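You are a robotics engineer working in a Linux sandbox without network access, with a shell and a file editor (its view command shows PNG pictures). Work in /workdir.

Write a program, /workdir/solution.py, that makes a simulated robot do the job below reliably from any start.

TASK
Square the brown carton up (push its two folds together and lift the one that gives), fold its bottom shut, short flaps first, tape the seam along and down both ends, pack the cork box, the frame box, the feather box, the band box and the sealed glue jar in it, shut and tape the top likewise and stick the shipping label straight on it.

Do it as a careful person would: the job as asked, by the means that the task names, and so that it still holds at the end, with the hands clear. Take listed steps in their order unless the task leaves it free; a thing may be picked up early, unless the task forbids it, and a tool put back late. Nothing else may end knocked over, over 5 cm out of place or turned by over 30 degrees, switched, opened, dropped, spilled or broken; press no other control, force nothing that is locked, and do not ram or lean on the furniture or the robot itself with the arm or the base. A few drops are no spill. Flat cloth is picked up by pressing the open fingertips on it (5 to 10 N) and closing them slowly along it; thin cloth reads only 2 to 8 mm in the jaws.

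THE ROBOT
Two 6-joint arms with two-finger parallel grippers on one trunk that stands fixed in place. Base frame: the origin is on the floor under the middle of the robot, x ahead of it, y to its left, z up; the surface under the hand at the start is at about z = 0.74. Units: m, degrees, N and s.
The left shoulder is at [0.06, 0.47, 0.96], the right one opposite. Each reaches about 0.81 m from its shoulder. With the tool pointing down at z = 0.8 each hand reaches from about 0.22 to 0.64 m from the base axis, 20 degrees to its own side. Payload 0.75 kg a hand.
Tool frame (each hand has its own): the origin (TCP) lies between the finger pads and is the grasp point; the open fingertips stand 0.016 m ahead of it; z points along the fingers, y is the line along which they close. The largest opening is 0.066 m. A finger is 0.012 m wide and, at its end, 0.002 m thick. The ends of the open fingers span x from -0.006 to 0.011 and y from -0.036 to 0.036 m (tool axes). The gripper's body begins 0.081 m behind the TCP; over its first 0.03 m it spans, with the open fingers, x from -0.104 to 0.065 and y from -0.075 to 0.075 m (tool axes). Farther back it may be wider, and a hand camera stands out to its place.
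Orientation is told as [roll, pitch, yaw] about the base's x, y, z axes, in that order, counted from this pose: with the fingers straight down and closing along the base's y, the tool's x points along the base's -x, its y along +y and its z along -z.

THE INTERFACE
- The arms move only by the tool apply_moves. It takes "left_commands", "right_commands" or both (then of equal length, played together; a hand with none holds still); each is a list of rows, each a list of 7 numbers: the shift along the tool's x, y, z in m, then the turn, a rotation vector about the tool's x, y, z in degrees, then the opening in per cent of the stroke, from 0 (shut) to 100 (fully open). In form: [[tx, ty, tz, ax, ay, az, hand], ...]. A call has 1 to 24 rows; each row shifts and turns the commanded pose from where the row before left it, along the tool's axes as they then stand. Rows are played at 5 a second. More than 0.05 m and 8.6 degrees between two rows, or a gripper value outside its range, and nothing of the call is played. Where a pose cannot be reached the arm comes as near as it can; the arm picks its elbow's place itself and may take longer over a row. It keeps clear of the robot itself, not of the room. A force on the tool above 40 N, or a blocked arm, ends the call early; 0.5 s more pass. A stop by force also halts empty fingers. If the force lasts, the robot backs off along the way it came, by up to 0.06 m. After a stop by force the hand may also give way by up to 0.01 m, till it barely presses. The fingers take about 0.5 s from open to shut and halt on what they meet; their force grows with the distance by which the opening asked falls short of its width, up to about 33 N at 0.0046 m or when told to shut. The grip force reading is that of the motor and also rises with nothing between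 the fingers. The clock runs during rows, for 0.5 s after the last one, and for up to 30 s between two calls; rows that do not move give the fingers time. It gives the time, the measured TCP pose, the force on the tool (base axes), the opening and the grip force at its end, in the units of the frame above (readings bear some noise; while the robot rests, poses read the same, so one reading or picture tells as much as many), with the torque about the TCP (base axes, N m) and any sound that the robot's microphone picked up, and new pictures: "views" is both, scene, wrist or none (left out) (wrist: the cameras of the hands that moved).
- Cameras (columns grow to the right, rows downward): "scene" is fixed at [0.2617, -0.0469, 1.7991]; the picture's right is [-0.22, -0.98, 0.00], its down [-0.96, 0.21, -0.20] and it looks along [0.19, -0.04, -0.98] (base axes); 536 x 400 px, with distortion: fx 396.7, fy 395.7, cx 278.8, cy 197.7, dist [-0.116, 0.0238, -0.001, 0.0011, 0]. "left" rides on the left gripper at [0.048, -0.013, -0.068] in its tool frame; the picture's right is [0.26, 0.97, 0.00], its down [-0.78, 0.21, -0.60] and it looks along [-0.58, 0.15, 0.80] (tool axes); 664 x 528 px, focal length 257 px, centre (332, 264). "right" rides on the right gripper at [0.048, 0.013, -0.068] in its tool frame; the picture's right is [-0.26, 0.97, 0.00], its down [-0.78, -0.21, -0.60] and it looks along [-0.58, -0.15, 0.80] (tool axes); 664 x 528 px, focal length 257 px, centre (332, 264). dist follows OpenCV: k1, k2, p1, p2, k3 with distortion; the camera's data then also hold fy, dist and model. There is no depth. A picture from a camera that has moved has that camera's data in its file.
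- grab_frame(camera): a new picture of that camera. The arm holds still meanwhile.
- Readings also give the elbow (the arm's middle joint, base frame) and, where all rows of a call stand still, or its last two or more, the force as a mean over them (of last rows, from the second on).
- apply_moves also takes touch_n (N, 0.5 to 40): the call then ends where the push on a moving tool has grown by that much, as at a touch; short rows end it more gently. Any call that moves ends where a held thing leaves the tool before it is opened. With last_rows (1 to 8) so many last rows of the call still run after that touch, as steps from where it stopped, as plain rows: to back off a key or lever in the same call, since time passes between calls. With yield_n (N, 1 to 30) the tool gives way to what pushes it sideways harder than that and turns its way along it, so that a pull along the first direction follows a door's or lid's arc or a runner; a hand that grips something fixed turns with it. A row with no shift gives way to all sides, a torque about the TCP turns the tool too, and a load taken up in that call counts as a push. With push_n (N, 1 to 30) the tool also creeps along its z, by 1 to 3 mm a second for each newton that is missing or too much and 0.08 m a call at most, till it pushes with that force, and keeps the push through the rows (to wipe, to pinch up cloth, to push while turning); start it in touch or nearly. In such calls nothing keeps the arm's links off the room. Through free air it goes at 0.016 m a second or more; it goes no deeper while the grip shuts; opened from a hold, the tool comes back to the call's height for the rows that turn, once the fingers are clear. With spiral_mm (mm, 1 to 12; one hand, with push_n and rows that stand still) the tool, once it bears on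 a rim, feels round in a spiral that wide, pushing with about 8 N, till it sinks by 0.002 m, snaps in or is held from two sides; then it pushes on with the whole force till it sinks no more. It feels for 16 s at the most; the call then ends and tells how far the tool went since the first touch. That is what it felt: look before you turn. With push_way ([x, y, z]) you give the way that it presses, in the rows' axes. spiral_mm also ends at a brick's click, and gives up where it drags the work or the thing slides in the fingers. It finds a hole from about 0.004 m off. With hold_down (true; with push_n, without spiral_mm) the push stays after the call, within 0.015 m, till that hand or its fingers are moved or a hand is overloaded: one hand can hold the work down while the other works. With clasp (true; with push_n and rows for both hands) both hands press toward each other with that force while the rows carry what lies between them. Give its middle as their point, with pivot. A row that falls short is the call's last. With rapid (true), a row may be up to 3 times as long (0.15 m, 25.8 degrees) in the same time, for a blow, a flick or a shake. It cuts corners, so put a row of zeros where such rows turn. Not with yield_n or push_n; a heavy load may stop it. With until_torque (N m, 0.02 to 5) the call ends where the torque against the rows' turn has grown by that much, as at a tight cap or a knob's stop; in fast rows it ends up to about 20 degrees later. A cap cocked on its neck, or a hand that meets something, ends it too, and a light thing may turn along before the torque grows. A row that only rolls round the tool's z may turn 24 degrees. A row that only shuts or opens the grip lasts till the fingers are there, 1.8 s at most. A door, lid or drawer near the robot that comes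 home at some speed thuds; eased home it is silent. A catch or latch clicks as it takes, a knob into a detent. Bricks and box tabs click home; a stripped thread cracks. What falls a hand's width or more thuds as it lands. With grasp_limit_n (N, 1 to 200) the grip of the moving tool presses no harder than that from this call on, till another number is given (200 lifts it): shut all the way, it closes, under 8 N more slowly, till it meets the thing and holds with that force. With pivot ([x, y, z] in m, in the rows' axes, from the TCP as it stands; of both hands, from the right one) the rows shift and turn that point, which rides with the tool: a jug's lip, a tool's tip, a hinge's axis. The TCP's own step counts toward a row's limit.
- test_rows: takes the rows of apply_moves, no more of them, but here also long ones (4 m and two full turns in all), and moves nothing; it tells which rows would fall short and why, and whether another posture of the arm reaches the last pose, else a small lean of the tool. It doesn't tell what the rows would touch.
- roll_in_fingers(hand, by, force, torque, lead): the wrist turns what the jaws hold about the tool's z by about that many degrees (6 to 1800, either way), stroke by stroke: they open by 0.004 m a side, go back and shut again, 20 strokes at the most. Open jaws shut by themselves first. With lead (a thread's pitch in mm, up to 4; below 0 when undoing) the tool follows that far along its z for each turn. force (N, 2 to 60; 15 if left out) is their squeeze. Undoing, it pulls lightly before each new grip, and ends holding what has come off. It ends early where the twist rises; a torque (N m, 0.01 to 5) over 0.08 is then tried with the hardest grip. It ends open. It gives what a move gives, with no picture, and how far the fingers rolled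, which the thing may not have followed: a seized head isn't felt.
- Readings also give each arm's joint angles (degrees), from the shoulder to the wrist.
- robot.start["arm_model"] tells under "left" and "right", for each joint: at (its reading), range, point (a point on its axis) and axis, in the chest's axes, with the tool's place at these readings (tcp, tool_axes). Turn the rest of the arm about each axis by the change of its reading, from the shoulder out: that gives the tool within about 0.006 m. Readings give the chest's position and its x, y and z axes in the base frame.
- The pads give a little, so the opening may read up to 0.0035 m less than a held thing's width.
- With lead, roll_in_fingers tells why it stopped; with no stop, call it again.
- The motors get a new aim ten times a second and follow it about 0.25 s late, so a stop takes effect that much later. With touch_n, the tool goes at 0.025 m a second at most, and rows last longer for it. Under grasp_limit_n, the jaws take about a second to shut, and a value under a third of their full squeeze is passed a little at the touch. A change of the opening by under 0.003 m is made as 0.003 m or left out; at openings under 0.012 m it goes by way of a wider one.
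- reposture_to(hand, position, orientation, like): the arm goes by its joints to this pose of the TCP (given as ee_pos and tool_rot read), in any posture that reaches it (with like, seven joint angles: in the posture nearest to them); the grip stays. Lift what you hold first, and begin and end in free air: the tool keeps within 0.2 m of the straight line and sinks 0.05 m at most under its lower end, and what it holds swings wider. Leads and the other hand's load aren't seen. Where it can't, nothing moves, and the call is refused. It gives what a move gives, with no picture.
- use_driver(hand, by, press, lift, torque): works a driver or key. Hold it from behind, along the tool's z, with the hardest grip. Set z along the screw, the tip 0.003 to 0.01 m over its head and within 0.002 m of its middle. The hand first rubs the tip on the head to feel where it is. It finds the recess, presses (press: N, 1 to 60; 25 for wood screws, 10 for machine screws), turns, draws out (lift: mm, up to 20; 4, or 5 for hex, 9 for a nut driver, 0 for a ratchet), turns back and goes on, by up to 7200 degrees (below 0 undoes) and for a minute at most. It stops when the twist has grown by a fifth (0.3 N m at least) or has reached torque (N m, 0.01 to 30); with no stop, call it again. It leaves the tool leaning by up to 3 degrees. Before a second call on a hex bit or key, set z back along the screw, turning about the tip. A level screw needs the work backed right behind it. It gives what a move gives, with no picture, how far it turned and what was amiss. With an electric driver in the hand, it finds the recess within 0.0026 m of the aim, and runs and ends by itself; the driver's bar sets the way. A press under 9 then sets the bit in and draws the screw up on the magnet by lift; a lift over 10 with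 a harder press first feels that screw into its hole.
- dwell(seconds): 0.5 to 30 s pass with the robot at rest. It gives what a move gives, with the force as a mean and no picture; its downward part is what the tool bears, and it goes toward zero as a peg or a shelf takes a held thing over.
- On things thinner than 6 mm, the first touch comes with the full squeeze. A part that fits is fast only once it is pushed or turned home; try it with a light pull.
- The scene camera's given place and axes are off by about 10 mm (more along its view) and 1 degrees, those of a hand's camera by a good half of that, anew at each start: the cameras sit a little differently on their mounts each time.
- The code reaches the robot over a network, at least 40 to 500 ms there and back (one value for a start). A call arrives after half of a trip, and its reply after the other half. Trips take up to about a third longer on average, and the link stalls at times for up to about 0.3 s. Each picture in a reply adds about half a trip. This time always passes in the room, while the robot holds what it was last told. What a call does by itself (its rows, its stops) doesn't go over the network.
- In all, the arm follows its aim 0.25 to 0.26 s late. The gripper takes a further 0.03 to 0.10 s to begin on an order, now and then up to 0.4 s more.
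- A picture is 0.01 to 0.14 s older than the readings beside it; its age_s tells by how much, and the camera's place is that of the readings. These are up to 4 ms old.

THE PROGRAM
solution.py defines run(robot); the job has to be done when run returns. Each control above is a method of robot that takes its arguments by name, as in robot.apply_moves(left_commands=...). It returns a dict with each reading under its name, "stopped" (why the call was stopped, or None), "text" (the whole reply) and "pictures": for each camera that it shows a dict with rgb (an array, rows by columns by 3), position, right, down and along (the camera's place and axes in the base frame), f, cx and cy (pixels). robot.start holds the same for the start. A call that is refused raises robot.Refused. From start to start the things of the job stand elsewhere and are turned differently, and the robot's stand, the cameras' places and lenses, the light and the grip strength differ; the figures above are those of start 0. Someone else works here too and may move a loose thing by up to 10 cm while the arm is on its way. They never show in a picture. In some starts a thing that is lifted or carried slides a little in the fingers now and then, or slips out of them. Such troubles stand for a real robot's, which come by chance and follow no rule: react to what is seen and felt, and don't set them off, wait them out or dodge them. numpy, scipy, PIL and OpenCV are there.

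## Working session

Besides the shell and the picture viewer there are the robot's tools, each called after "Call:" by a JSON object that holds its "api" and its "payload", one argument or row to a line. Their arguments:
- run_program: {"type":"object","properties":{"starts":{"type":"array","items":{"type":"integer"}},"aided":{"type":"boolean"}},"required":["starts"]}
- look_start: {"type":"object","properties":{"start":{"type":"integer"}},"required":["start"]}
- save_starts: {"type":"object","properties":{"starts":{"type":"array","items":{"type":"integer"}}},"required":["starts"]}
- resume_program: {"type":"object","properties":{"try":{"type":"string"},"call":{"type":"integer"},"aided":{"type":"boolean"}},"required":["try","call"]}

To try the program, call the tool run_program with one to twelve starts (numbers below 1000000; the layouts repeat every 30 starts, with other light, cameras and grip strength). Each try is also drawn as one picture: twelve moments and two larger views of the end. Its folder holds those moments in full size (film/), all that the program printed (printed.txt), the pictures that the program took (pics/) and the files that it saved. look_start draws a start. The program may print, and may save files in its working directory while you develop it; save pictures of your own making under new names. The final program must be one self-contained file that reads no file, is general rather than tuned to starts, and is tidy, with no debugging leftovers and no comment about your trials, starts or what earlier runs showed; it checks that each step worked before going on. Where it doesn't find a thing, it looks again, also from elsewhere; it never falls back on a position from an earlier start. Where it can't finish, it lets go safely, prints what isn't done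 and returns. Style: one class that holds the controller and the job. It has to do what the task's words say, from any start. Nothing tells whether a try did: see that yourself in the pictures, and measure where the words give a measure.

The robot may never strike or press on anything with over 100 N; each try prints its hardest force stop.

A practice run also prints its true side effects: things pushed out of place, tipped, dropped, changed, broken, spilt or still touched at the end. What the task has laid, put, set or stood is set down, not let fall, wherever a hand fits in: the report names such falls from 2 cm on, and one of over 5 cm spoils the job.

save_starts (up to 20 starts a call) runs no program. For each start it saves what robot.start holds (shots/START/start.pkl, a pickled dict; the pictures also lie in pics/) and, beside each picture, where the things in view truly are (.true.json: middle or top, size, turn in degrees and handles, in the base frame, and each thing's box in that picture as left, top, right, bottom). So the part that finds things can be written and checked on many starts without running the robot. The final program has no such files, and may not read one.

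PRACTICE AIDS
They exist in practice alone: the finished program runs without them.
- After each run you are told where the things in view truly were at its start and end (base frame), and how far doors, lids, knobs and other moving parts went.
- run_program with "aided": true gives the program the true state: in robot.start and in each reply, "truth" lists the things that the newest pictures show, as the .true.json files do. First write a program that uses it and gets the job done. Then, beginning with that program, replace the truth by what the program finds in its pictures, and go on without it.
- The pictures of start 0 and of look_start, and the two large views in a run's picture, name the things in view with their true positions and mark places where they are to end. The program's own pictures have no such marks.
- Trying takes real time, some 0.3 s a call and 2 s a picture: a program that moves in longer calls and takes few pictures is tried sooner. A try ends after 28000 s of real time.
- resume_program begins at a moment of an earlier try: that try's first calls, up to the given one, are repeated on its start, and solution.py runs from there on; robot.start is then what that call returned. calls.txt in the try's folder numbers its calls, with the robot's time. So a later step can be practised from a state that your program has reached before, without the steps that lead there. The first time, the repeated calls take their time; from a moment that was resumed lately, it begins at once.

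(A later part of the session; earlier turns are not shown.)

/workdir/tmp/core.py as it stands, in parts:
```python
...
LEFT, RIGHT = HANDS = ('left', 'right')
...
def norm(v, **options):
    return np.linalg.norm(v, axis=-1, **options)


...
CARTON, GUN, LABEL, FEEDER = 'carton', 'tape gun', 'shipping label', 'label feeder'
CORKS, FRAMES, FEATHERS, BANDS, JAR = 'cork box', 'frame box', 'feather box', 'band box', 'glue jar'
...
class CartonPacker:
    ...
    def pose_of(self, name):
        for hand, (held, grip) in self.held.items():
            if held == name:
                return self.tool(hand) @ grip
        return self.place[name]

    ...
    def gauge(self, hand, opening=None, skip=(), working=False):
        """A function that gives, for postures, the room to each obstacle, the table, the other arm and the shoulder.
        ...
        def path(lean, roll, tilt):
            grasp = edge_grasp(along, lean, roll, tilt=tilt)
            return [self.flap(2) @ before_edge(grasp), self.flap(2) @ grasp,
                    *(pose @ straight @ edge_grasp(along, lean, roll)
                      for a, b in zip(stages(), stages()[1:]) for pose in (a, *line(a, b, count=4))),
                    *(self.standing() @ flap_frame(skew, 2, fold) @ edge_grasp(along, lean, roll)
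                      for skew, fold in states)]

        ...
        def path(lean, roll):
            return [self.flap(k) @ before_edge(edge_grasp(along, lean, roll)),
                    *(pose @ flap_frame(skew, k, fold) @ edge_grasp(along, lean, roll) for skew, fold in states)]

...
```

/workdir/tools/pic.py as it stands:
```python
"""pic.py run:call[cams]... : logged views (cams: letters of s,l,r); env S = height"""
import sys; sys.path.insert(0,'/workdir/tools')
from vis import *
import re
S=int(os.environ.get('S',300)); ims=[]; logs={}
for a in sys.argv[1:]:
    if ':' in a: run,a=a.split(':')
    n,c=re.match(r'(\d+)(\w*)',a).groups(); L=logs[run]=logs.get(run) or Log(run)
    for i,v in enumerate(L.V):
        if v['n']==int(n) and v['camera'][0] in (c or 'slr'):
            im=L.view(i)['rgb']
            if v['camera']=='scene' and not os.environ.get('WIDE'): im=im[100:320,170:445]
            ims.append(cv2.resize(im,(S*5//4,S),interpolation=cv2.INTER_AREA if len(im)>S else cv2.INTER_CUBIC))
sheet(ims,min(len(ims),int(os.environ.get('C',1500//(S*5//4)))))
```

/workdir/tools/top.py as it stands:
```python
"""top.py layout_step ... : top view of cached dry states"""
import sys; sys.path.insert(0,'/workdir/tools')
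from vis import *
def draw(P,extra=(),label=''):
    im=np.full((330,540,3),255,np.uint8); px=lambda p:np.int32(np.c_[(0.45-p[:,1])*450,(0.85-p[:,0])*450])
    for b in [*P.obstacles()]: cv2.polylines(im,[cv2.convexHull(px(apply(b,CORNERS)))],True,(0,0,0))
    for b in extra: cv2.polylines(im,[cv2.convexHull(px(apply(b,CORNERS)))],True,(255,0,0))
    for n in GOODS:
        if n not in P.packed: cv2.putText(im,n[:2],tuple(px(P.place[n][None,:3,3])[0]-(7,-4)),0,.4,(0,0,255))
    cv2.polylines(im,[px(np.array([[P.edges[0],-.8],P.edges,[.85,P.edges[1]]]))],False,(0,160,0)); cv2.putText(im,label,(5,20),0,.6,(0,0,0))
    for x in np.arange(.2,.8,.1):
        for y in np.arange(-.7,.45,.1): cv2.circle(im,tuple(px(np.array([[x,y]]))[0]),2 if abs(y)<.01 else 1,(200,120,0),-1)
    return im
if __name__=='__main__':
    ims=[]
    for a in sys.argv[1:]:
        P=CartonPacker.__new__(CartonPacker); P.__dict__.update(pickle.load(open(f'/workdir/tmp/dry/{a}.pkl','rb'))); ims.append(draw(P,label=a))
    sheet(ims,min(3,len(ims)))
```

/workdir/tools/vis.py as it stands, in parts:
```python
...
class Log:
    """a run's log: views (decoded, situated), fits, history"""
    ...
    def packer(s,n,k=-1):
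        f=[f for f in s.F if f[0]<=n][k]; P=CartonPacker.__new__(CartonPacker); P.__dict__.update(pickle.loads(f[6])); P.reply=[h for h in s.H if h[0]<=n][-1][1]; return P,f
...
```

View /workdir/tmp/a.png

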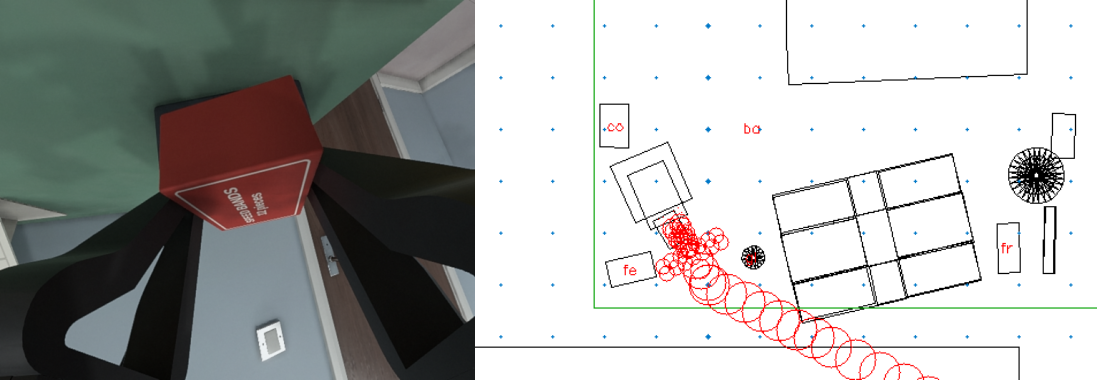

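```bash
cd /workdir; python3 - <<'E'
import sys; sys.path.insert(0,'tools')
from top import *
L=Log('088_start6'); P,f=L.packer(116)
T={k:t for v in L.V if v['n']<=116 for k,t in v['truth'].items()}
for n in ('label feeder','shipping label','band box'): print(T[n])
print(P.place[LABEL], P.sh, P.pose_of(BANDS)[:3,3], P.table)
print(P.gauge(RIGHT)(P.aim[RIGHT][None]).round(3))
E
S=380 python3 tools/pic.py 088_start6:107s 107r
```

```text
{'name': 'label feeder', 'centre': [0.497, 0.104, 0.777], 'size': [0.12, 0.118, 0.075], 'yaw': -67.0, 'tilt': 0, 'foot_top_z': [0.74, 0.815]}
{'name': 'shipping label', 'centre': [0.473, 0.094, 0.815], 'size': [0.076, 0.114, 0.0], 'yaw': -67.0, 'tilt': 0, 'foot_top_z': [0.814, 0.816]}
{'name': 'band box', 'centre': [0.404, 0.066, 0.826], 'size': [0.06, 0.045, 0.029], 'yaw': -150.0, 'tilt': 12, 'foot_top_z': [0.805, 0.847]}
[[ 0.917 -0.398  0.     0.473]
 [ 0.398  0.917  0.     0.099]
 [ 0.     0.     1.     0.813]
 [ 0.     0.     0.     1.   ]] [ 0.002  0.004 -0.002] [0.407 0.071 0.822] 0.7383073294120699
[[0.093 0.325 0.394 0.008 0.005 0.419 0.423 0.43  0.438 0.449 0.46  0.461 0.45  0.44  0.431 0.424 0.42  0.418 0.418 0.323 0.323 0.434 0.438 0.445 0.454 0.463 0.454 0.444 0.438 0.434 0.434 0.508
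  0.151 0.292 0.053 0.093 0.093 0.094 0.098 0.104 0.106 0.1   0.095 0.169 0.194 0.17  0.331 0.278 0.342 0.283 0.27  0.284 0.167 0.191 0.168 0.059 0.412 0.384]]
```

View /workdir/tmp/a.png

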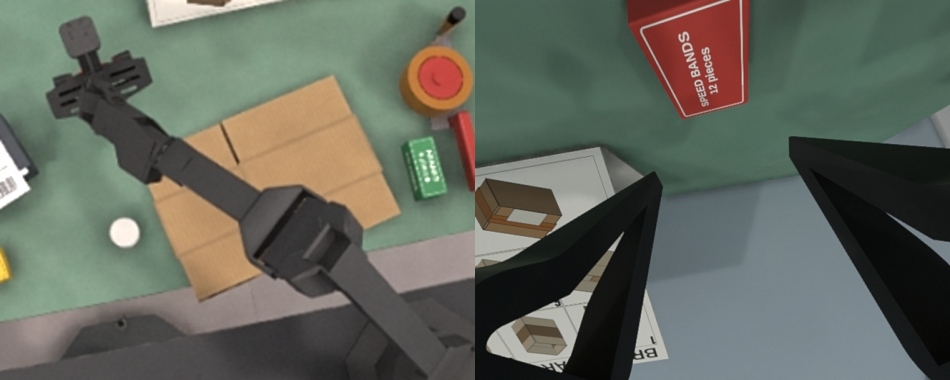

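```bash
cd /workdir; cat tools/tape.py; S=300 C=4 python3 tools/pic.py 088_start7:272lr 088_start8:317lr 088_start4:284lr 088_start5:290lr
```

```text
"""tape.py run:callcam ... : unfolded strip (far wall, top, near wall) as seen in logged views"""
import sys; sys.path.insert(0,'/workdir/tools')
from vis import *
import re
ims=[]; logs={}
for a in sys.argv[1:]:
    if ':' in a: run,a=a.split(':')
    n,c=re.match(r'(\d+)(\w*)',a).groups(); L=logs[run]=logs.get(run) or Log(run); P,f=L.packer(int(n))
    C=f[5][1] if f[1]==CARTON else P.place[CARTON]
    if C[2,2]<-.5: C=C@turn(Y,180)
    s,y=np.meshgrid(np.arange(-.21,.21,.0007),np.arange(.07,-.07,-.0007)); pts=apply(C,np.stack([np.clip(s,-END,END),y,FACE-np.maximum(abs(s)-END,0)],-1))
    for i,v in enumerate(L.V):
        if v['n']==int(n) and v['camera'][0] in (c or 'slr'):
            v=L.view(i); im=sample(v['rgb'],project(v,pts)); ok=in_sight(v,pts.reshape(-1,3),(C@block((0,0,0),(.213,.153,.1)))[None]).reshape(s.shape); im[~ok]=0
            h=cv2.cvtColor(cv2.GaussianBlur((im*v['gains']).astype(np.float32),(0,0),2),cv2.COLOR_RGB2HSV)[...,0]; g=cv2.applyColorMap(np.uint8(np.clip((h-18)*9,0,255)),cv2.COLORMAP_JET); g[~ok]=0
            im[100,::6]=255; im[::4,[145,455,74,526]]=255; ims+=[im,g]
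sheet(ims,2)
```

View /workdir/tmp/a.png

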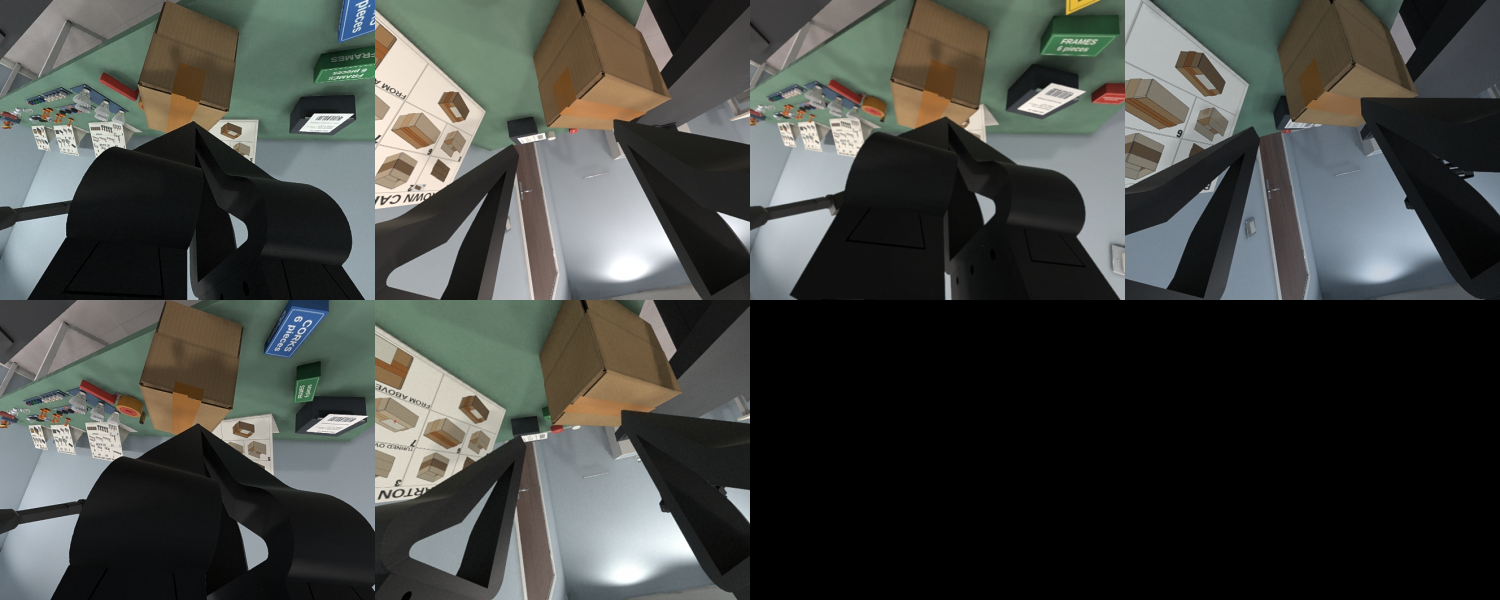

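```bash
cd /workdir; cat > tools/jumps.py <<'E'
"""jumps.py run... : things that moved while no hand was near"""
import sys; sys.path.insert(0,'/workdir/tools')
from vis import *
for run in sorted(d for a in sys.argv[1:] for d in glob.glob('/workdir/runs/'+a)):
    L=Log(run.split('/')[-1]); last={}; out=[]
    tools=[(n,np.array([r[h+'_ee_pos'] for h in HANDS]),st) for n,r,_,st in L.H if 'left_ee_pos' in r]
    for n,r,_,st in L.H:
        for t in r.get('truth') or []:
            k=t['name']
            if 'centre' not in t or ('carton' in k and k!='brown carton'): continue
            c=np.array(t['centre'])
            if k in last and norm(c-last[k][1])>.012:
                near=min([norm(p[:,None]-[c,last[k][1]]).min() for m,p,_ in tools if last[k][0]<=m<=n] or [9])
                if near>(.14 if 'carton' in k or 'gun' in k else .06): out.append(f'{k[:10]} {last[k][0]}-{n} {np.int32((c-last[k][1])*1e3)} near{near*1e3:.0f}')
            last[k]=n,c
    print(run.split('/')[-1],*out,sep=' | ')
E
python3 tools/jumps.py '088_*' '08[3-7]_*'; sed 's/ *$//' runs/088_start8/printed.txt | awk '$1>=317 && $1<=396' | grep -v NOTE | cut -c1-130
```

```text
083_start0 | brown cart 146-147 [ -5 -28  42] near140 | brown cart 151-152 [ -1  -1 -42] near149 | brown cart 183-184 [ 34 -33   0] near192 | brown cart 185-186 [-26  24   1] near150 | glued skir 290-290 [90  0  0] near281 | glued skir 290-290 [-180    0    0] near291 | glued skir 290-290 [135 -83   0] near299 | glued skir 290-290 [-89   0   0] near352 | glued skir 290-291 [44 83  0] near223 | glued skir 291-291 [-90   0   0] near223 | glued skir 291-291 [180   0   0] near235 | glued skir 291-291 [-135  -83    0] near245 | glued skir 291-291 [89  0  0] near307 | glued skir 291-292 [-44  83   0] near223 | glued skir 292-292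 [-90   0   0] near223 | glued skir 292-292 [180   0   0] near235 | glued skir 292-292 [-135  -83    0] near245 | glued skir 292-292 [89  0  0] near307 | glued skir 292-293 [-44  83   0] near223 | glued skir 293-293 [-90   0   0] near223 | glued skir 293-293 [180   0   0] near235 | glued skir 293-293 [-135  -83    0] near246 | glued skir 293-293 [89  0  0] near308 | glued skir 293-294 [-44  83   0] near219 | glued skir 294-294 [-90   0   0] near219 | glued skir 294-294 [180   0   0] near230 | glued skir 294-294 [-135  -83    0] near243 | glued skir 294-294 [89  0  0] near303 | glued skir 294-295 [-44  83   0] near219 | glued skir 295-295 [-90   0   0] near220 | glued skir 295-295 [180   0   0] near232 | glued skir 295-295 [-135  -83    0] near243 | glued skir 295-295 [89  0  0] near305 | glued skir 295-296 [-44  83   0] near219 | glued skir 296-296 [-90   0   0] near219 | glued skir 296-296 [180   0   0] near232 | glued skir 296-296 [-135  -83    0] near242 | glued skir 296-296 [89  0  0] near304 | glued skir 296-297 [-44  83   0] near219 | glued skir 297-297 [-90   0   0] near220 | glued skir 297-297 [180   0   0] near232 | glued skir 297-297 [-135  -83    0] near243 | glued skir 297-297 [89  0  0] near304 | glued skir 297-298 [-44  83   0] near220 | glued skir 298-298 [-90   0   0] near220 | glued skir 298-298 [180   0   0] near232 | glued skir 298-298 [-135  -83    0] near243 | glued skir 298-298 [89  0  0] near304 | glued skir 298-299 [-44  83   0] near220 | glued skir 299-299 [-90   0   0] near9000 | glued skir 299-299 [180   0   0] near9000 | glued skir 299-299 [-135  -83    0] near9000 | glued skir 299-299 [89  0  0] near9000
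084_start0 | glued skir 300-300 [90  0  0] near301 | glued skir 300-300 [90  0  0] near316 | glued skir 300-300 [-135  -83    0] near354 | glued skir 300-300 [89  0  0] near367 | glued skir 300-301 [-135   83    0] near301 | glued skir 301-301 [90  0  0] near309 | glued skir 301-301 [-44 -83   0] near337 | glued skir 301-301 [135  83   0] near368 | glued skir 301-301 [-45 -83   0] near385 | glued skir 301-302 [-135   83    0] near309 | glued skir 302-302 [90  0  0] near9000 | glued skir 302-302 [-44 -83   0] near9000 | glued skir 302-302 [135  83   0] near9000 | glued skir 302-302 [-45 -83   0] near9000 | glued skir 302-303 [-135   83    0] near309 | glued skir 303-303 [90  0  0] near309 | glued skir 303-303 [-44 -83   0] near337 | glued skir 303-303 [135  83   0] near368 | glued skir 303-303 [-45 -83   0] near385 | glued skir 303-304 [-135   83    0] near309 | glued skir 304-304 [90  0  0] near309 | glued skir 304-304 [-44 -83   0] near337 | glued skir 304-304 [135  83   0] near368 | glued skir 304-304 [-45 -83   0] near385 | brown cart 326-327 [-46 -13 -65] near144 | brown cart 341-342 [-5  2 55] near148 | brown cart 345-346 [  0   0 -42] near170
085_start0 | glued skir 335-335 [90  0  0] near309 | glued skir 335-335 [-44 -83   0] near337 | glued skir 335-335 [135  83   0] near368 | glued skir 335-335 [-45 -83   0] near384 | glued skir 335-336 [-135   83    0] near309 | glued skir 336-336 [90  0  0] near9000 | glued skir 336-336 [-44 -83   0] near9000 | glued skir 336-336 [135  83   0] near9000 | glued skir 336-336 [-45 -83   0] near9000 | brown cart 342-343 [-5  0 56] near147 | brown cart 346-347 [  0   0 -42] near169 | brown cart 359-360 [  26 -104   -4] near171 | glued skir 336-367 [-135   83    0] near310 | glued skir 387-387 [90  0  0] near310 | glued skir 387-387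 [-44 -83   0] near339 | glued skir 387-387 [135  83   0] near370 | glued skir 387-387 [-45 -83   0] near386 | glued skir 387-388 [-135   83    0] near310 | glued skir 388-388 [90  0  0] near310 | glued skir 388-388 [-44 -83   0] near339 | glued skir 388-388 [135  83   0] near370 | glued skir 388-388 [-45 -83   0] near386 | glued skir 388-412 [-135   83    0] near310 | glued skir 412-412 [90  0  0] near311 | glued skir 412-412 [-44 -83   0] near339 | glued skir 412-412 [135  83   0] near370 | glued skir 412-412 [-45 -83   0] near386 | glued skir 412-413 [-135   83    0] near311 | glued skir 413-413 [90  0  0] near311 | glued skir 413-414 [-90   0   0] near311 | glued skir 414-414 [90  0  0] near311 | glued skir 414-415 [-90   0   0] near311 | glued skir 415-415 [90  0  0] near311 | glued skir 415-416 [-90   0   0] near311 | glued skir 416-416 [90  0  0] near311 | glued skir 416-417 [-90   0   0] near311 | glued skir 417-417 [90  0  0] near311 | glued skir 417-418 [-90   0   0] near311 | glued skir 418-418 [90  0  0] near311 | glued skir 418-419 [-90   0   0] near311 | glued skir 419-419 [90  0  0] near311 | glued skir 419-420 [-90   0   0] near311 | glued skir 420-420 [90  0  0] near311 | glued skir 420-421 [-90   0   0] near311 | glued skir 421-421 [90  0  0] near311 | glued skir 421-431 [-90   0   0] near311 | glued skir 431-431 [90  0  0] near311 | glued skir 431-431 [-44 -83   0] near339 | glued skir 431-431 [135  83   0] near370 | glued skir 431-431 [-45 -83   0] near386 | glued skir 431-432 [-135   83    0] near311 | glued skir 432-432 [90  0  0] near311 | glued skir 432-432 [-44 -83   0] near339 | glued skir 432-432 [135  83   0] near370 | glued skir 432-432 [-45 -83   0] near386 | glued skir 432-456 [-135   83    0] near311 | glued skir 456-456 [90  0  0] near312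 | glued skir 456-456 [-44 -83   0] near340 | glued skir 456-456 [135  83   0] near371 | glued skir 456-456 [-45 -83   0] near388 | glued skir 456-457 [-135   83    0] near312 | glued skir 457-457 [90  0  0] near312 | glued skir 457-457 [-44 -83   0] near341 | glued skir 457-458 [-45  83   0] near312 | glued skir 458-458 [90  0  0] near312 | glued skir 458-458 [-44 -83   0] near341 | glued skir 458-459 [-45  83   0] near312 | glued skir 459-459 [90  0  0] near312 | glued skir 459-459 [-44 -83   0] near341 | glued skir 459-460 [-45  83   0] near312 | glued skir 460-460 [90  0  0] near312 | glued skir 460-460 [-44 -83   0] near341 | glued skir 460-461 [-45  83   0] near312 | glued skir 461-461 [90  0  0] near312 | glued skir 461-461 [-44 -83   0] near341 | glued skir 461-462 [-45  83   0] near312 | glued skir 462-462 [90  0  0] near312 | glued skir 462-462 [-44 -83   0] near341 | glued skir 462-463 [-45  83   0] near312 | glued skir 463-463 [90  0  0] near312 | glued skir 463-463 [-44 -83   0] near341 | glued skir 463-464 [-45  83   0] near312 | glued skir 464-464 [90  0  0] near312 | glued skir 464-464 [-44 -83   0] near341 | glued skir 464-465 [-45  83   0] near312 | glued skir 465-465 [90  0  0] near312 | glued skir 465-465 [-44 -83   0] near341 | glued skir 465-476 [-45  83   0] near312 | glued skir 476-476 [90  0  0] near312 | glued skir 476-476 [-44 -83   0] near341 | glued skir 476-476 [135  83   0] near371 | glued skir 476-476 [-45 -83   0] near388 | glued skir 476-477 [-135   83    0] near312 | glued skir 477-477 [90  0  0] near312 | glued skir 477-477 [-44 -83   0] near341 | glued skir 477-477 [135  83   0] near371 | glued skir 477-477 [-45 -83   0] near388 | glued skir 477-501 [-135   83    0] near312 | glued skir 501-501 [90  0  0] near326 | glued skir 501-501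 [90  0  0] near343 | glued skir 501-501 [-135  -83    0] near382 | glued skir 501-501 [89  0  0] near387 | glued skir 501-502 [-135   83    0] near312 | glued skir 502-502 [90  0  0] near312 | glued skir 502-502 [-44 -83   0] near340 | glued skir 502-502 [135  83   0] near370 | glued skir 502-502 [-45 -83   0] near387 | glued skir 502-503 [-135   83    0] near312 | glued skir 503-503 [90  0  0] near312 | glued skir 503-504 [-90   0   0] near312 | glued skir 504-504 [90  0  0] near312 | glued skir 504-505 [-90   0   0] near312 | glued skir 505-505 [90  0  0] near312 | glued skir 505-506 [-90   0   0] near312 | glued skir 506-506 [90  0  0] near312 | glued skir 506-507 [-90   0   0] near312 | glued skir 507-507 [90  0  0] near312 | glued skir 507-508 [-90   0   0] near312 | glued skir 508-508 [90  0  0] near312 | glued skir 508-509 [-90   0   0] near312 | glued skir 509-509 [90  0  0] near312 | glued skir 509-510 [-90   0   0] near312 | glued skir 510-510 [90  0  0] near312 | glued skir 510-511 [-90   0   0] near312 | glued skir 511-511 [90  0  0] near312 | glued skir 511-522 [-90   0   0] near312 | glued skir 522-522 [90  0  0] near312 | glued skir 522-522 [-44 -83   0] near340 | glued skir 522-522 [135  83   0] near370 | glued skir 522-522 [-45 -83   0] near387 | glued skir 522-523 [-135   83    0] near312 | glued skir 523-523 [90  0  0] near312 | glued skir 523-523 [-44 -83   0] near340 | glued skir 523-523 [135  83   0] near370 | glued skir 523-523 [-45 -83   0] near387 | glued skir 523-548 [-135   83    0] near312 | glued skir 548-548 [90  0  0] near328 | glued skir 548-548 [90  0  0] near345 | glued skir 548-548 [-135  -83    0] near383 | glued skir 548-548 [89  0  0] near389 | glued skir 548-549 [-135   83    0] near311 | glued skir 549-549 [90  0  0] near311 | glued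 skir 549-549 [-44 -83   0] near340 | glued skir 549-549 [135  83   0] near370 | glued skir 549-549 [-45 -83   0] near387 | glued skir 549-569 [-135   83    0] near311 | glued skir 569-569 [90  0  0] near311 | glued skir 569-569 [-44 -83   0] near339 | glued skir 569-569 [135  83   0] near370 | glued skir 569-569 [-45 -83   0] near387 | glued skir 569-570 [-135   83    0] near311 | glued skir 570-570 [90  0  0] near311 | glued skir 570-570 [-44 -83   0] near339 | glued skir 570-570 [135  83   0] near370 | glued skir 570-570 [-45 -83   0] near387 | brown cart 598-599 [-22  99   0] near172 | cork box 598-599 [23 82  2] near161 | frame box 598-599 [ 2 67  3] near127 | feather bo 598-599 [-19  55   3] near163 | band box 598-599 [52 42  6] near137 | sealed glu 598-599 [11 16  7] near136 | brown cart 613-614 [14 -3  1] near143 | feather bo 613-614 [13  0  0] near103
086_start0 | frame box 648-649 [ -6 -11  -1] near109 | glued skir 661-661 [-90   0   0] near225 | glued skir 661-661 [180   0   0] near236 | glued skir 661-661 [-135  -83    0] near247 | glued skir 661-661 [89  0  0] near308 | glued skir 661-662 [-44  83   0] near224 | glued skir 662-662 [-90   0   0] near224 | glued skir 662-662 [180   0   0] near236 | glued skir 662-662 [-135  -83    0] near247 | glued skir 662-662 [89  0  0] near308 | glued skir 662-663 [-44  83   0] near221 | glued skir 663-663 [-90   0   0] near221 | glued skir 663-663 [180   0   0] near233 | glued skir 663-663 [-135  -83    0] near244 | glued skir 663-663 [89  0  0] near305 | glued skir 663-664 [-44  83   0] near218 | glued skir 664-664 [-90   0   0] near218 | glued skir 664-664 [180   0   0] near229 | glued skir 664-664 [-135  -83    0] near242 | glued skir 664-664 [89  0  0] near302 | glued skir 664-665 [-44  83   0] near218 | glued skir 665-665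 [-90   0   0] near218 | glued skir 665-665 [180   0   0] near229 | glued skir 665-665 [-135  -83    0] near242 | glued skir 665-665 [89  0  0] near302 | glued skir 665-666 [-44  83   0] near218 | glued skir 666-666 [-90   0   0] near218 | glued skir 666-666 [180   0   0] near229 | glued skir 666-666 [-135  -83    0] near242 | glued skir 666-666 [89  0  0] near302 | glued skir 666-667 [-44  83   0] near218 | glued skir 667-667 [-90   0   0] near221 | glued skir 667-667 [180   0   0] near233 | glued skir 667-667 [-135  -83    0] near244 | glued skir 667-667 [89  0  0] near305 | glued skir 667-668 [-44  83   0] near220 | glued skir 668-668 [-90   0   0] near220 | glued skir 668-668 [180   0   0] near233 | glued skir 668-668 [-135  -83    0] near243 | glued skir 668-668 [89  0  0] near305 | glued skir 668-669 [-44  83   0] near218 | glued skir 669-669 [-90   0   0] near218 | glued skir 669-669 [180   0   0] near230 | glued skir 669-669 [-135  -83    0] near242 | glued skir 669-669 [89  0  0] near302 | glued skir 669-670 [45 83  0] near242 | glued skir 670-670 [-90   0   0] near431 | glued skir 710-710 [-90   0   0] near200 | glued skir 710-710 [180   0   0] near216 | glued skir 710-710 [-135  -83    0] near222 | glued skir 710-710 [89  0  0] near283 | glued skir 710-711 [-44  83   0] near200 | glued skir 711-711 [-90   0   0] near223 | glued skir 711-711 [180   0   0] near234 | glued skir 711-711 [-135  -83    0] near246 | glued skir 711-711 [89  0  0] near307 | glued skir 711-712 [-44  83   0] near223 | glued skir 712-712 [-90   0   0] near223 | glued skir 712-712 [180   0   0] near234 | glued skir 712-712 [-135  -83    0] near246 | glued skir 712-712 [89  0  0] near307 | glued skir 712-713 [-44  83   0] near223 | glued skir 713-713 [-90   0   0] near224 | glued skir 713-713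 [180   0   0] near236 | glued skir 713-713 [-135  -83    0] near247 | glued skir 713-713 [89  0  0] near309 | glued skir 713-714 [-44  83   0] near217 | glued skir 714-714 [-90   0   0] near217 | glued skir 714-714 [180   0   0] near228 | glued skir 714-714 [-135  -83    0] near240 | glued skir 714-714 [89  0  0] near301 | glued skir 714-715 [-44  83   0] near217 | glued skir 715-715 [-90   0   0] near218 | glued skir 715-715 [180   0   0] near230 | glued skir 715-715 [-135  -83    0] near242 | glued skir 715-715 [89  0  0] near303 | glued skir 715-716 [-44  83   0] near218 | glued skir 716-716 [-90   0   0] near218 | glued skir 716-716 [180   0   0] near230 | glued skir 716-716 [-135  -83    0] near241 | glued skir 716-716 [89  0  0] near302 | glued skir 716-717 [-44  83   0] near218 | glued skir 717-717 [-90   0   0] near220 | glued skir 717-717 [180   0   0] near231 | glued skir 717-717 [-135  -83    0] near243 | glued skir 717-717 [89  0  0] near303 | glued skir 717-718 [-44  83   0] near219 | glued skir 718-718 [-90   0   0] near219 | glued skir 718-718 [180   0   0] near231 | glued skir 718-718 [-135  -83    0] near243 | glued skir 718-718 [89  0  0] near303 | glued skir 718-719 [-44  83   0] near219 | glued skir 719-719 [-90   0   0] near9000 | glued skir 719-719 [180   0   0] near9000 | glued skir 719-719 [-135  -83    0] near9000 | glued skir 719-719 [89  0  0] near9000 | glued skir 719-720 [-44  83   0] near9000 | glued skir 720-720 [-90   0   0] near9000 | glued skir 720-720 [180   0   0] near9000 | glued skir 720-720 [-135  -83    0] near9000 | glued skir 720-720 [89  0  0] near9000 | glued skir 720-721 [-135   83    0] near304 | glued skir 721-721 [90  0  0] near304 | glued skir 721-721 [90  0  0] near319 | glued skir 721-721 [-135  -83    0] near357 | glued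 skir 721-721 [89  0  0] near370 | glued skir 721-722 [-135   83    0] near304 | glued skir 722-722 [90  0  0] near311 | glued skir 722-722 [-44 -83   0] near339 | glued skir 722-722 [135  83   0] near371 | glued skir 722-722 [-45 -83   0] near386 | glued skir 722-723 [-135   83    0] near311 | glued skir 723-723 [90  0  0] near311 | glued skir 723-723 [-44 -83   0] near339 | glued skir 723-723 [135  83   0] near371 | glued skir 723-723 [-45 -83   0] near386 | glued skir 723-724 [-135   83    0] near311 | glued skir 724-724 [90  0  0] near311 | glued skir 724-724 [-44 -83   0] near339 | glued skir 724-724 [135  83   0] near371 | glued skir 724-724 [-45 -83   0] near386 | glued skir 724-725 [-135   83    0] near311 | glued skir 725-725 [90  0  0] near311 | glued skir 725-725 [-44 -83   0] near339 | glued skir 725-725 [135  83   0] near371 | glued skir 725-725 [-45 -83   0] near386 | glued skir 725-726 [-135   83    0] near311 | glued skir 726-726 [90  0  0] near311 | glued skir 726-726 [-44 -83   0] near339 | glued skir 726-726 [135  83   0] near371 | glued skir 726-726 [-45 -83   0] near386 | glued skir 726-727 [-135   83    0] near311 | glued skir 727-727 [90  0  0] near311 | glued skir 727-727 [-44 -83   0] near339 | glued skir 727-727 [135  83   0] near371 | glued skir 727-727 [-45 -83   0] near386 | glued skir 727-728 [-135   83    0] near311 | glued skir 728-728 [90  0  0] near311 | glued skir 728-728 [-44 -83   0] near339 | glued skir 728-728 [135  83   0] near370 | glued skir 728-728 [-45 -83   0] near386 | glued skir 728-729 [-135   83    0] near311 | glued skir 729-729 [90  0  0] near311 | glued skir 729-729 [-44 -83   0] near339 | glued skir 729-729 [135  83   0] near370 | glued skir 729-729 [-45 -83   0] near386 | glued skir 729-730 [-135   83    0] near311 |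 glued skir 730-730 [90  0  0] near311 | glued skir 730-730 [-44 -83   0] near339 | glued skir 730-730 [135  83   0] near371 | glued skir 730-730 [-45 -83   0] near387 | glued skir 730-731 [-135   83    0] near311 | glued skir 731-731 [90  0  0] near312 | glued skir 731-731 [-44 -83   0] near339 | glued skir 731-731 [135  83   0] near371 | glued skir 731-731 [-45 -83   0] near387 | glued skir 731-732 [-135   83    0] near312 | glued skir 732-732 [90  0  0] near312 | glued skir 732-732 [-44 -83   0] near339 | glued skir 732-732 [135  83   0] near371 | glued skir 732-732 [-45 -83   0] near387 | glued skir 732-733 [-135   83    0] near312 | glued skir 733-733 [90  0  0] near312 | glued skir 733-733 [-44 -83   0] near339 | glued skir 733-733 [135  83   0] near371 | glued skir 733-733 [-45 -83   0] near387 | glued skir 733-734 [-135   83    0] near312 | glued skir 734-734 [90  0  0] near312 | glued skir 734-734 [-44 -83   0] near339 | glued skir 734-734 [135  83   0] near371 | glued skir 734-734 [-45 -83   0] near387 | glued skir 734-766 [-135   83    0] near312 | glued skir 766-766 [90  0  0] near313 | glued skir 766-766 [-44 -83   0] near340 | glued skir 766-766 [135  83   0] near371 | glued skir 766-766 [-45 -83   0] near387 | glued skir 766-767 [-135   83    0] near313 | glued skir 767-767 [90  0  0] near9000 | glued skir 767-767 [-44 -83   0] near9000 | glued skir 767-767 [135  83   0] near9000 | glued skir 767-767 [-45 -83   0] near9000
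< truncated lines 5-13 >
...-312 [135 -83   0] near185 | glued skir 312-312 [-89   0   0] near237 | glued skir 312-313 [44 83  0] near155 | glued skir 313-313 [90  0  0] near155 | glued skir 313-313 [-180    0    0] near173 | glued skir 313-313 [135 -83   0] near185 | glued skir 313-313 [-89   0   0] near237 | glued skir 313-314 [44 83  0] near155 | glued skir 314-314 [90  0  0] near155 | glued skir 314-314 [-180    0    0] near173 | glued skir 314-314 [135 -83   0] near185 | glued skir 314-314 [-89   0   0] near237 | glued skir 314-321 [-45  83   0] near185 | glued skir 321-321 [90  0  0] near315 | glued skir 321-321 [-44 -83   0] near342 | glued skir 321-321 [135  83   0] near376 | glued skir 321-321 [-45 -83   0] near389 | glued skir 321-322 [-135   83    0] near315 | glued skir 322-322 [90  0  0] near316 | glued skir 322-322 [-44 -83   0] near344 | glued skir 322-322 [135  83   0] near377 | glued skir 322-322 [-45 -83   0] near390 | glued skir 322-323 [-135   83    0] near316 | glued skir 323-323 [90  0  0] near9000 | glued skir 323-323 [-44 -83   0] near9000 | glued skir 323-323 [135  83   0] near9000 | glued skir 323-323 [-45 -83   0] near9000 | glued skir 323-324 [-135   83    0] near9000 | glued skir 324-324 [90  0  0] near9000 | glued skir 324-324 [-44 -83   0] near9000 | glued skir 324-324 [135  83   0] near9000 | glued skir 324-324 [-45 -83   0] near9000 | glued skir 324-330 [-44  83   0] near152 | glued skir 383-383 [90  0  0] near189 | glued skir 383-383 [-180    0    0] near196 | glued skir 383-383 [135 -83   0] near222 | glued skir 383-383 [-89   0   0] near267 | glued skir 383-384 [44 83  0] near151 | glued skir 384-384 [-90   0   0] near151 | glued skir 384-384 [180   0   0] near173 | glued skir 384-384 [-135  -83    0] near173 | glued skir 384-384 [89  0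  0] near237 | glued skir 384-385 [-44  83   0] near151 | glued skir 385-385 [-90   0   0] near151 | glued skir 385-385 [180   0   0] near173 | glued skir 385-385 [-135  -83    0] near173 | glued skir 385-385 [89  0  0] near236 | glued skir 385-386 [-44  83   0] near145 | glued skir 386-386 [-90   0   0] near145 | glued skir 386-386 [180   0   0] near168 | glued skir 386-386 [-135  -83    0] near168 | glued skir 386-386 [89  0  0] near232 | glued skir 386-387 [-44  83   0] near145 | glued skir 387-387 [90  0  0] near145 | glued skir 387-387 [-180    0    0] near166 | glued skir 387-387 [135 -83   0] near176 | glued skir 387-387 [-89   0   0] near232 | glued skir 387-388 [44 83  0] near145 | glued skir 388-388 [90  0  0] near146 | glued skir 388-388 [-180    0    0] near165 | glued skir 388-388 [135 -83   0] near177 | glued skir 388-388 [-89   0   0] near232 | glued skir 388-389 [44 83  0] near146 | glued skir 389-389 [90  0  0] near146 | glued skir 389-389 [-180    0    0] near165 | glued skir 389-389 [135 -83   0] near177 | glued skir 389-389 [-89   0   0] near232 | glued skir 389-390 [44 83  0] near146 | glued skir 390-390 [-90   0   0] near159 | glued skir 390-390 [180   0   0] near179 | glued skir 390-390 [-135  -83    0] near179 | glued skir 390-390 [89  0  0] near242 | glued skir 390-391 [-44  83   0] near159 | glued skir 391-391 [-90   0   0] near159 | glued skir 391-391 [180   0   0] near179 | glued skir 391-391 [-135  -83    0] near179 | glued skir 391-391 [89  0  0] near242 | glued skir 391-392 [-44  83   0] near159 | glued skir 392-392 [-90   0   0] near159 | glued skir 392-392 [180   0   0] near179 | glued skir 392-392 [-135  -83    0] near179 | glued skir 392-392 [89  0  0] near242 | glued skir 392-393 [-44  83   0] near159 | glued skir 393-393 [-90   0   0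] near159 | glued skir 393-393 [180   0   0] near179 | glued skir 393-393 [-135  -83    0] near179 | glued skir 393-393 [89  0  0] near242 | glued skir 393-400 [-135   83    0] near185 | glued skir 400-400 [90  0  0] near316 | glued skir 400-400 [-44 -83   0] near343 | glued skir 400-400 [135  83   0] near376 | glued skir 400-400 [-45 -83   0] near390 | glued skir 400-401 [-135   83    0] near316 | glued skir 401-401 [90  0  0] near316 | glued skir 401-401 [-44 -83   0] near344 | glued skir 401-401 [135  83   0] near377 | glued skir 401-401 [-45 -83   0] near391 | glued skir 401-402 [-135   83    0] near316 | glued skir 402-402 [90  0  0] near9000 | glued skir 402-402 [-44 -83   0] near9000 | glued skir 402-402 [135  83   0] near9000 | glued skir 402-402 [-45 -83   0] near9000 | glued skir 402-403 [-135   83    0] near9000 | glued skir 403-403 [90  0  0] near9000 | glued skir 403-403 [-44 -83   0] near9000 | glued skir 403-403 [135  83   0] near9000 | glued skir 403-403 [-45 -83   0] near9000 | glued skir 403-404 [-135   83    0] near316 | glued skir 404-409 [90  0  0] near153 | glued skir 444-444 [90  0  0] near176 | glued skir 444-444 [-180    0    0] near186 | glued skir 444-444 [135 -83   0] near208 | glued skir 444-444 [-89   0   0] near254 | glued skir 444-445 [44 83  0] near148 | glued skir 445-445 [-90   0   0] near148 | glued skir 445-445 [180   0   0] near170 | glued skir 445-445 [-135  -83    0] near170 | glued skir 445-445 [89  0  0] near234 | glued skir 445-446 [-44  83   0] near148 | glued skir 446-446 [-90   0   0] near148 | glued skir 446-446 [180   0   0] near170 | glued skir 446-446 [-135  -83    0] near170 | glued skir 446-446 [89  0  0] near233 | glued skir 446-447 [-44  83   0] near141 | glued skir 447-447 [-90   0   0] near141 | glued skir 447-447 [180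   0   0] near164 | glued skir 447-447 [-135  -83    0] near164 | glued skir 447-447 [89  0  0] near228 | glued skir 447-448 [-44  83   0] near137 | glued skir 448-448 [-90   0   0] near137 | glued skir 448-448 [180   0   0] near160 | glued skir 448-448 [-135  -83    0] near160 | glued skir 448-448 [89  0  0] near224 | glued skir 448-449 [-44  83   0] near136 | glued skir 449-449 [-90   0   0] near136 | glued skir 449-449 [180   0   0] near158 | glued skir 449-449 [-135  -83    0] near158 | glued skir 449-449 [89  0  0] near222 | glued skir 449-450 [-44  83   0] near135 | glued skir 450-450 [-90   0   0] near135 | glued skir 450-450 [180   0   0] near157 | glued skir 450-450 [-135  -83    0] near157 | glued skir 450-450 [89  0  0] near221 | glued skir 450-451 [-44  83   0] near135 | glued skir 451-451 [-90   0   0] near153 | glued skir 451-451 [180   0   0] near175 | glued skir 451-451 [-135  -83    0] near175 | glued skir 451-451 [89  0  0] near236 | glued skir 451-452 [-44  83   0] near153 | glued skir 452-452 [-90   0   0] near153 | glued skir 452-452 [180   0   0] near175 | glued skir 452-452 [-135  -83    0] near175 | glued skir 452-452 [89  0  0] near236 | glued skir 452-453 [-135   83    0] near180 | glued skir 453-453 [90  0  0] near302 | glued skir 453-453 [90  0  0] near311 | glued skir 453-454 [-180    0    0] near302 | glued skir 454-454 [90  0  0] near314 | glued skir 454-454 [-44 -83   0] near342 | glued skir 454-454 [135  83   0] near375 | glued skir 454-454 [-45 -83   0] near390 | glued skir 454-455 [-135   83    0] near314 | glued skir 455-455 [90  0  0] near315 | glued skir 455-455 [-44 -83   0] near343 | glued skir 455-455 [135  83   0] near376 | glued skir 455-455 [-45 -83   0] near390 | glued skir 455-456 [-135   83    0] near315 | glued skir 456-456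 [90  0  0] near9000 | glued skir 456-456 [-44 -83   0] near9000 | glued skir 456-456 [135  83   0] near9000 | glued skir 456-456 [-45 -83   0] near9000 | glued skir 456-457 [-135   83    0] near9000 | glued skir 457-457 [90  0  0] near9000 | glued skir 457-457 [-44 -83   0] near9000 | glued skir 457-457 [135  83   0] near9000 | glued skir 457-457 [-45 -83   0] near9000 | glued skir 457-458 [-135   83    0] near315 | glued skir 458-458 [90  0  0] near315 | glued skir 498-498 [-90   0   0] near146 | glued skir 498-498 [180   0   0] near170 | glued skir 498-498 [-135  -83    0] near170 | glued skir 498-498 [89  0  0] near232 | blank cork 498-498 [  0 -47   0] near342 | glued skir 498-499 [-44  83   0] near146 | glued skir 499-499 [-90   0   0] near146 | glued skir 499-499 [180   0   0] near171 | glued skir 499-499 [-135  -83    0] near171 | glued skir 499-499 [89  0  0] near232 | blank cork 498-499 [ 0 47  0] near342 | blank cork 499-499 [  0 -47   0] near342 | glued skir 499-500 [-44  83   0] near142 | glued skir 500-500 [-90   0   0] near142 | glued skir 500-500 [180   0   0] near167 | glued skir 500-500 [-135  -83    0] near167 | glued skir 500-500 [89  0  0] near230 | blank cork 499-500 [ 0 47  0] near337 | blank cork 500-500 [  0 -47   0] near337 | glued skir 500-501 [-44  83   0] near141 | glued skir 501-501 [-90   0   0] near141 | glued skir 501-501 [180   0   0] near166 | glued skir 501-501 [-135  -83    0] near166 | glued skir 501-501 [89  0  0] near229 | blank cork 500-501 [ 0 47  0] near337 | blank cork 501-501 [  0 -47   0] near337 | glued skir 501-502 [-44  83   0] near139 | glued skir 502-502 [-90   0   0] near139 | glued skir 502-502 [180   0   0] near164 | glued skir 502-502 [-135  -83    0] near164 | glued skir 502-502 [89  0  0] near227 | blank cork 501-502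 [ 0 47  0] near335 | blank cork 502-502 [  0 -47   0] near335 | glued skir 502-503 [-44  83   0] near139 | glued skir 503-503 [-90   0   0] near139 | glued skir 503-503 [180   0   0] near163 | glued skir 503-503 [-135  -83    0] near163 | glued skir 503-503 [89  0  0] near227 | blank cork 502-503 [ 0 47  0] near335 | blank cork 503-503 [  0 -47   0] near335 | glued skir 503-504 [-44  83   0] near139 | glued skir 504-504 [-90   0   0] near152 | glued skir 504-504 [180   0   0] near177 | glued skir 504-504 [-135  -83    0] near177 | glued skir 504-504 [89  0  0] near237 | blank cork 503-504 [ 0 47  0] near335 | blank cork 504-504 [  0 -47   0] near346 | glued skir 504-505 [-44  83   0] near152 | glued skir 505-505 [-90   0   0] near152 | glued skir 505-505 [180   0   0] near177 | glued skir 505-505 [-135  -83    0] near177 | glued skir 505-505 [89  0  0] near237 | blank cork 504-505 [ 0 47  0] near346 | glued skir 505-506 [-135   83    0] near177 | glued skir 506-506 [90  0  0] near287 | glued skir 506-506 [90  0  0] near304 | glued skir 506-506 [-135  -83    0] near344 | glued skir 506-506 [89  0  0] near351 | glued skir 506-507 [-135   83    0] near287 | glued skir 507-507 [90  0  0] near315 | glued skir 507-507 [-44 -83   0] near343 | glued skir 507-507 [135  83   0] near376 | glued skir 507-507 [-45 -83   0] near390 | glued skir 507-508 [-135   83    0] near315 | glued skir 508-508 [90  0  0] near316 | glued skir 508-508 [-44 -83   0] near343 | glued skir 508-508 [135  83   0] near377 | glued skir 508-508 [-45 -83   0] near390
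  317 tape [0.   0.99 0.  ] [86. 89. 90. 90. 90.  3.  3. -2. -1.] at 396,-137,868/139 nz-90 err -0,1,-2/-0.4 sq 88(86) lb90 rb90 b
  317 MISHAP seal:1751 inspect_tape:1738 at 396,-137,868/139 nz-90 err -0,1,-2/-0.4 sq 88(86) lb90 rb90 bb90 fb90 l e-2,-1,1 F-0,7
  323 see carto sh0.63 x1 d2 ?
  331 see tape  sh0.83 x1 d0 err 5,-2,-0/-1
  334 see tape  sh0.73 x1 d2 err 5,-3,-0/-1
  341 grip 0.49 [ 6. -0.  3.  0. -2. -0.] err 0,-0,-8/-44 tilt91 l e-1,-4,4 F3,-8,33 r e2,1,-16 F-8,-2,-8
  343 see carto sh0.12 x14 dinf at 396,-139,868/139 nz-90 err 2,-0,-2/-1.3 sq 88(85) rb94 bb90 fb90 lb92
  346 wall err 0,-0,-8/21 tilt95 l e-1,-4,4 F3,-7,32 r e0,-1,-0 F11,1,-4
  354 top err 1,-2,-5/-40 tilt95 l e-1,-4,4 F3,-8,31 r e1,-4,-2 F4,1,8
  361 edge at 394,-141,868/139 nz-90 err 4,2,-2/-1.2 sq 88(85) fb90 lb92 rb97 bb91 l e-0,-3,5 F5,-6,33 r e2,-4,-3 F1,-4,8
  368 near err 3,-3,-1/-5 tilt92 l e-0,-3,5 F4,-5,32 r e3,-2,1 F-6,11,-4
  385 grip 0.73 [-4. -3. 16.  0. -4. -1.] err 6,-2,0/-1
  391 see tape  sh0.84 x1 d6 err 5,-1,-0/-1
  396 tape [0.   0.88 0.  ] [87. 83. 90. 90. 91.  3.  3. -2. -1.] at 404,-185,868/137 nz-90 err -0,2,-2/-0.1 sq 88(87) lb90 bb90 f
  396 MISHAP seal:1751 inspect_tape:1738 at 404,-185,868/137 nz-90 err -0,2,-2/-0.1 sq 88(87) lb90 bb90 fb90 rb90 l e0,-1,-10 F-0,
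```

```bash
cd /workdir; sed -i "s/if 'centre' not in t or ('carton' in k and k!='brown carton'): continue/if k not in ('brown carton','red tape gun','sealed glue jar',*GOODS,LABEL,FEEDER): continue/; s/(.14 if 'carton' in k or 'gun' in k else .06)/(.2 if 'carton' in k else .12 if 'gun' in k else .06)/" tools/jumps.py; python3 tools/jumps.py '088_*' | cut -c1-260; python3 - <<'E' | cut -c1-150 | head -12
import sys; sys.path.insert(0,'tools')
from vis import *
L=Log('088_start8'); p=None
for n,r,a,st in L.H:
    if 366<=n<=396:
        for t in r.get('truth') or []:
            if t['name']=='brown carton':
                c=np.array(t['centre'])
                if p is None or norm(c-p)>.004: print(n,c,st[-6:-3])
                p=c
E
```

```text
088_start1 | red tape g 121-129 [ 11 -25   0] near243
088_start2
088_start3 | sealed glu 84-85 [-60  54   0] near61
088_start4
088_start5
088_start6
088_start7
088_start8
366 [ 0.441 -0.082  0.866] ['seal', 'lay_tape', 'trim']
369 [ 0.433 -0.113  0.866] ['seal', 'lay_tape', 'go']
370 [ 0.441 -0.12   0.866] ['seal', 'lay_tape', 'go']
375 [ 0.45  -0.129  0.866] ['seal', 'lay_tape', 'go']
```

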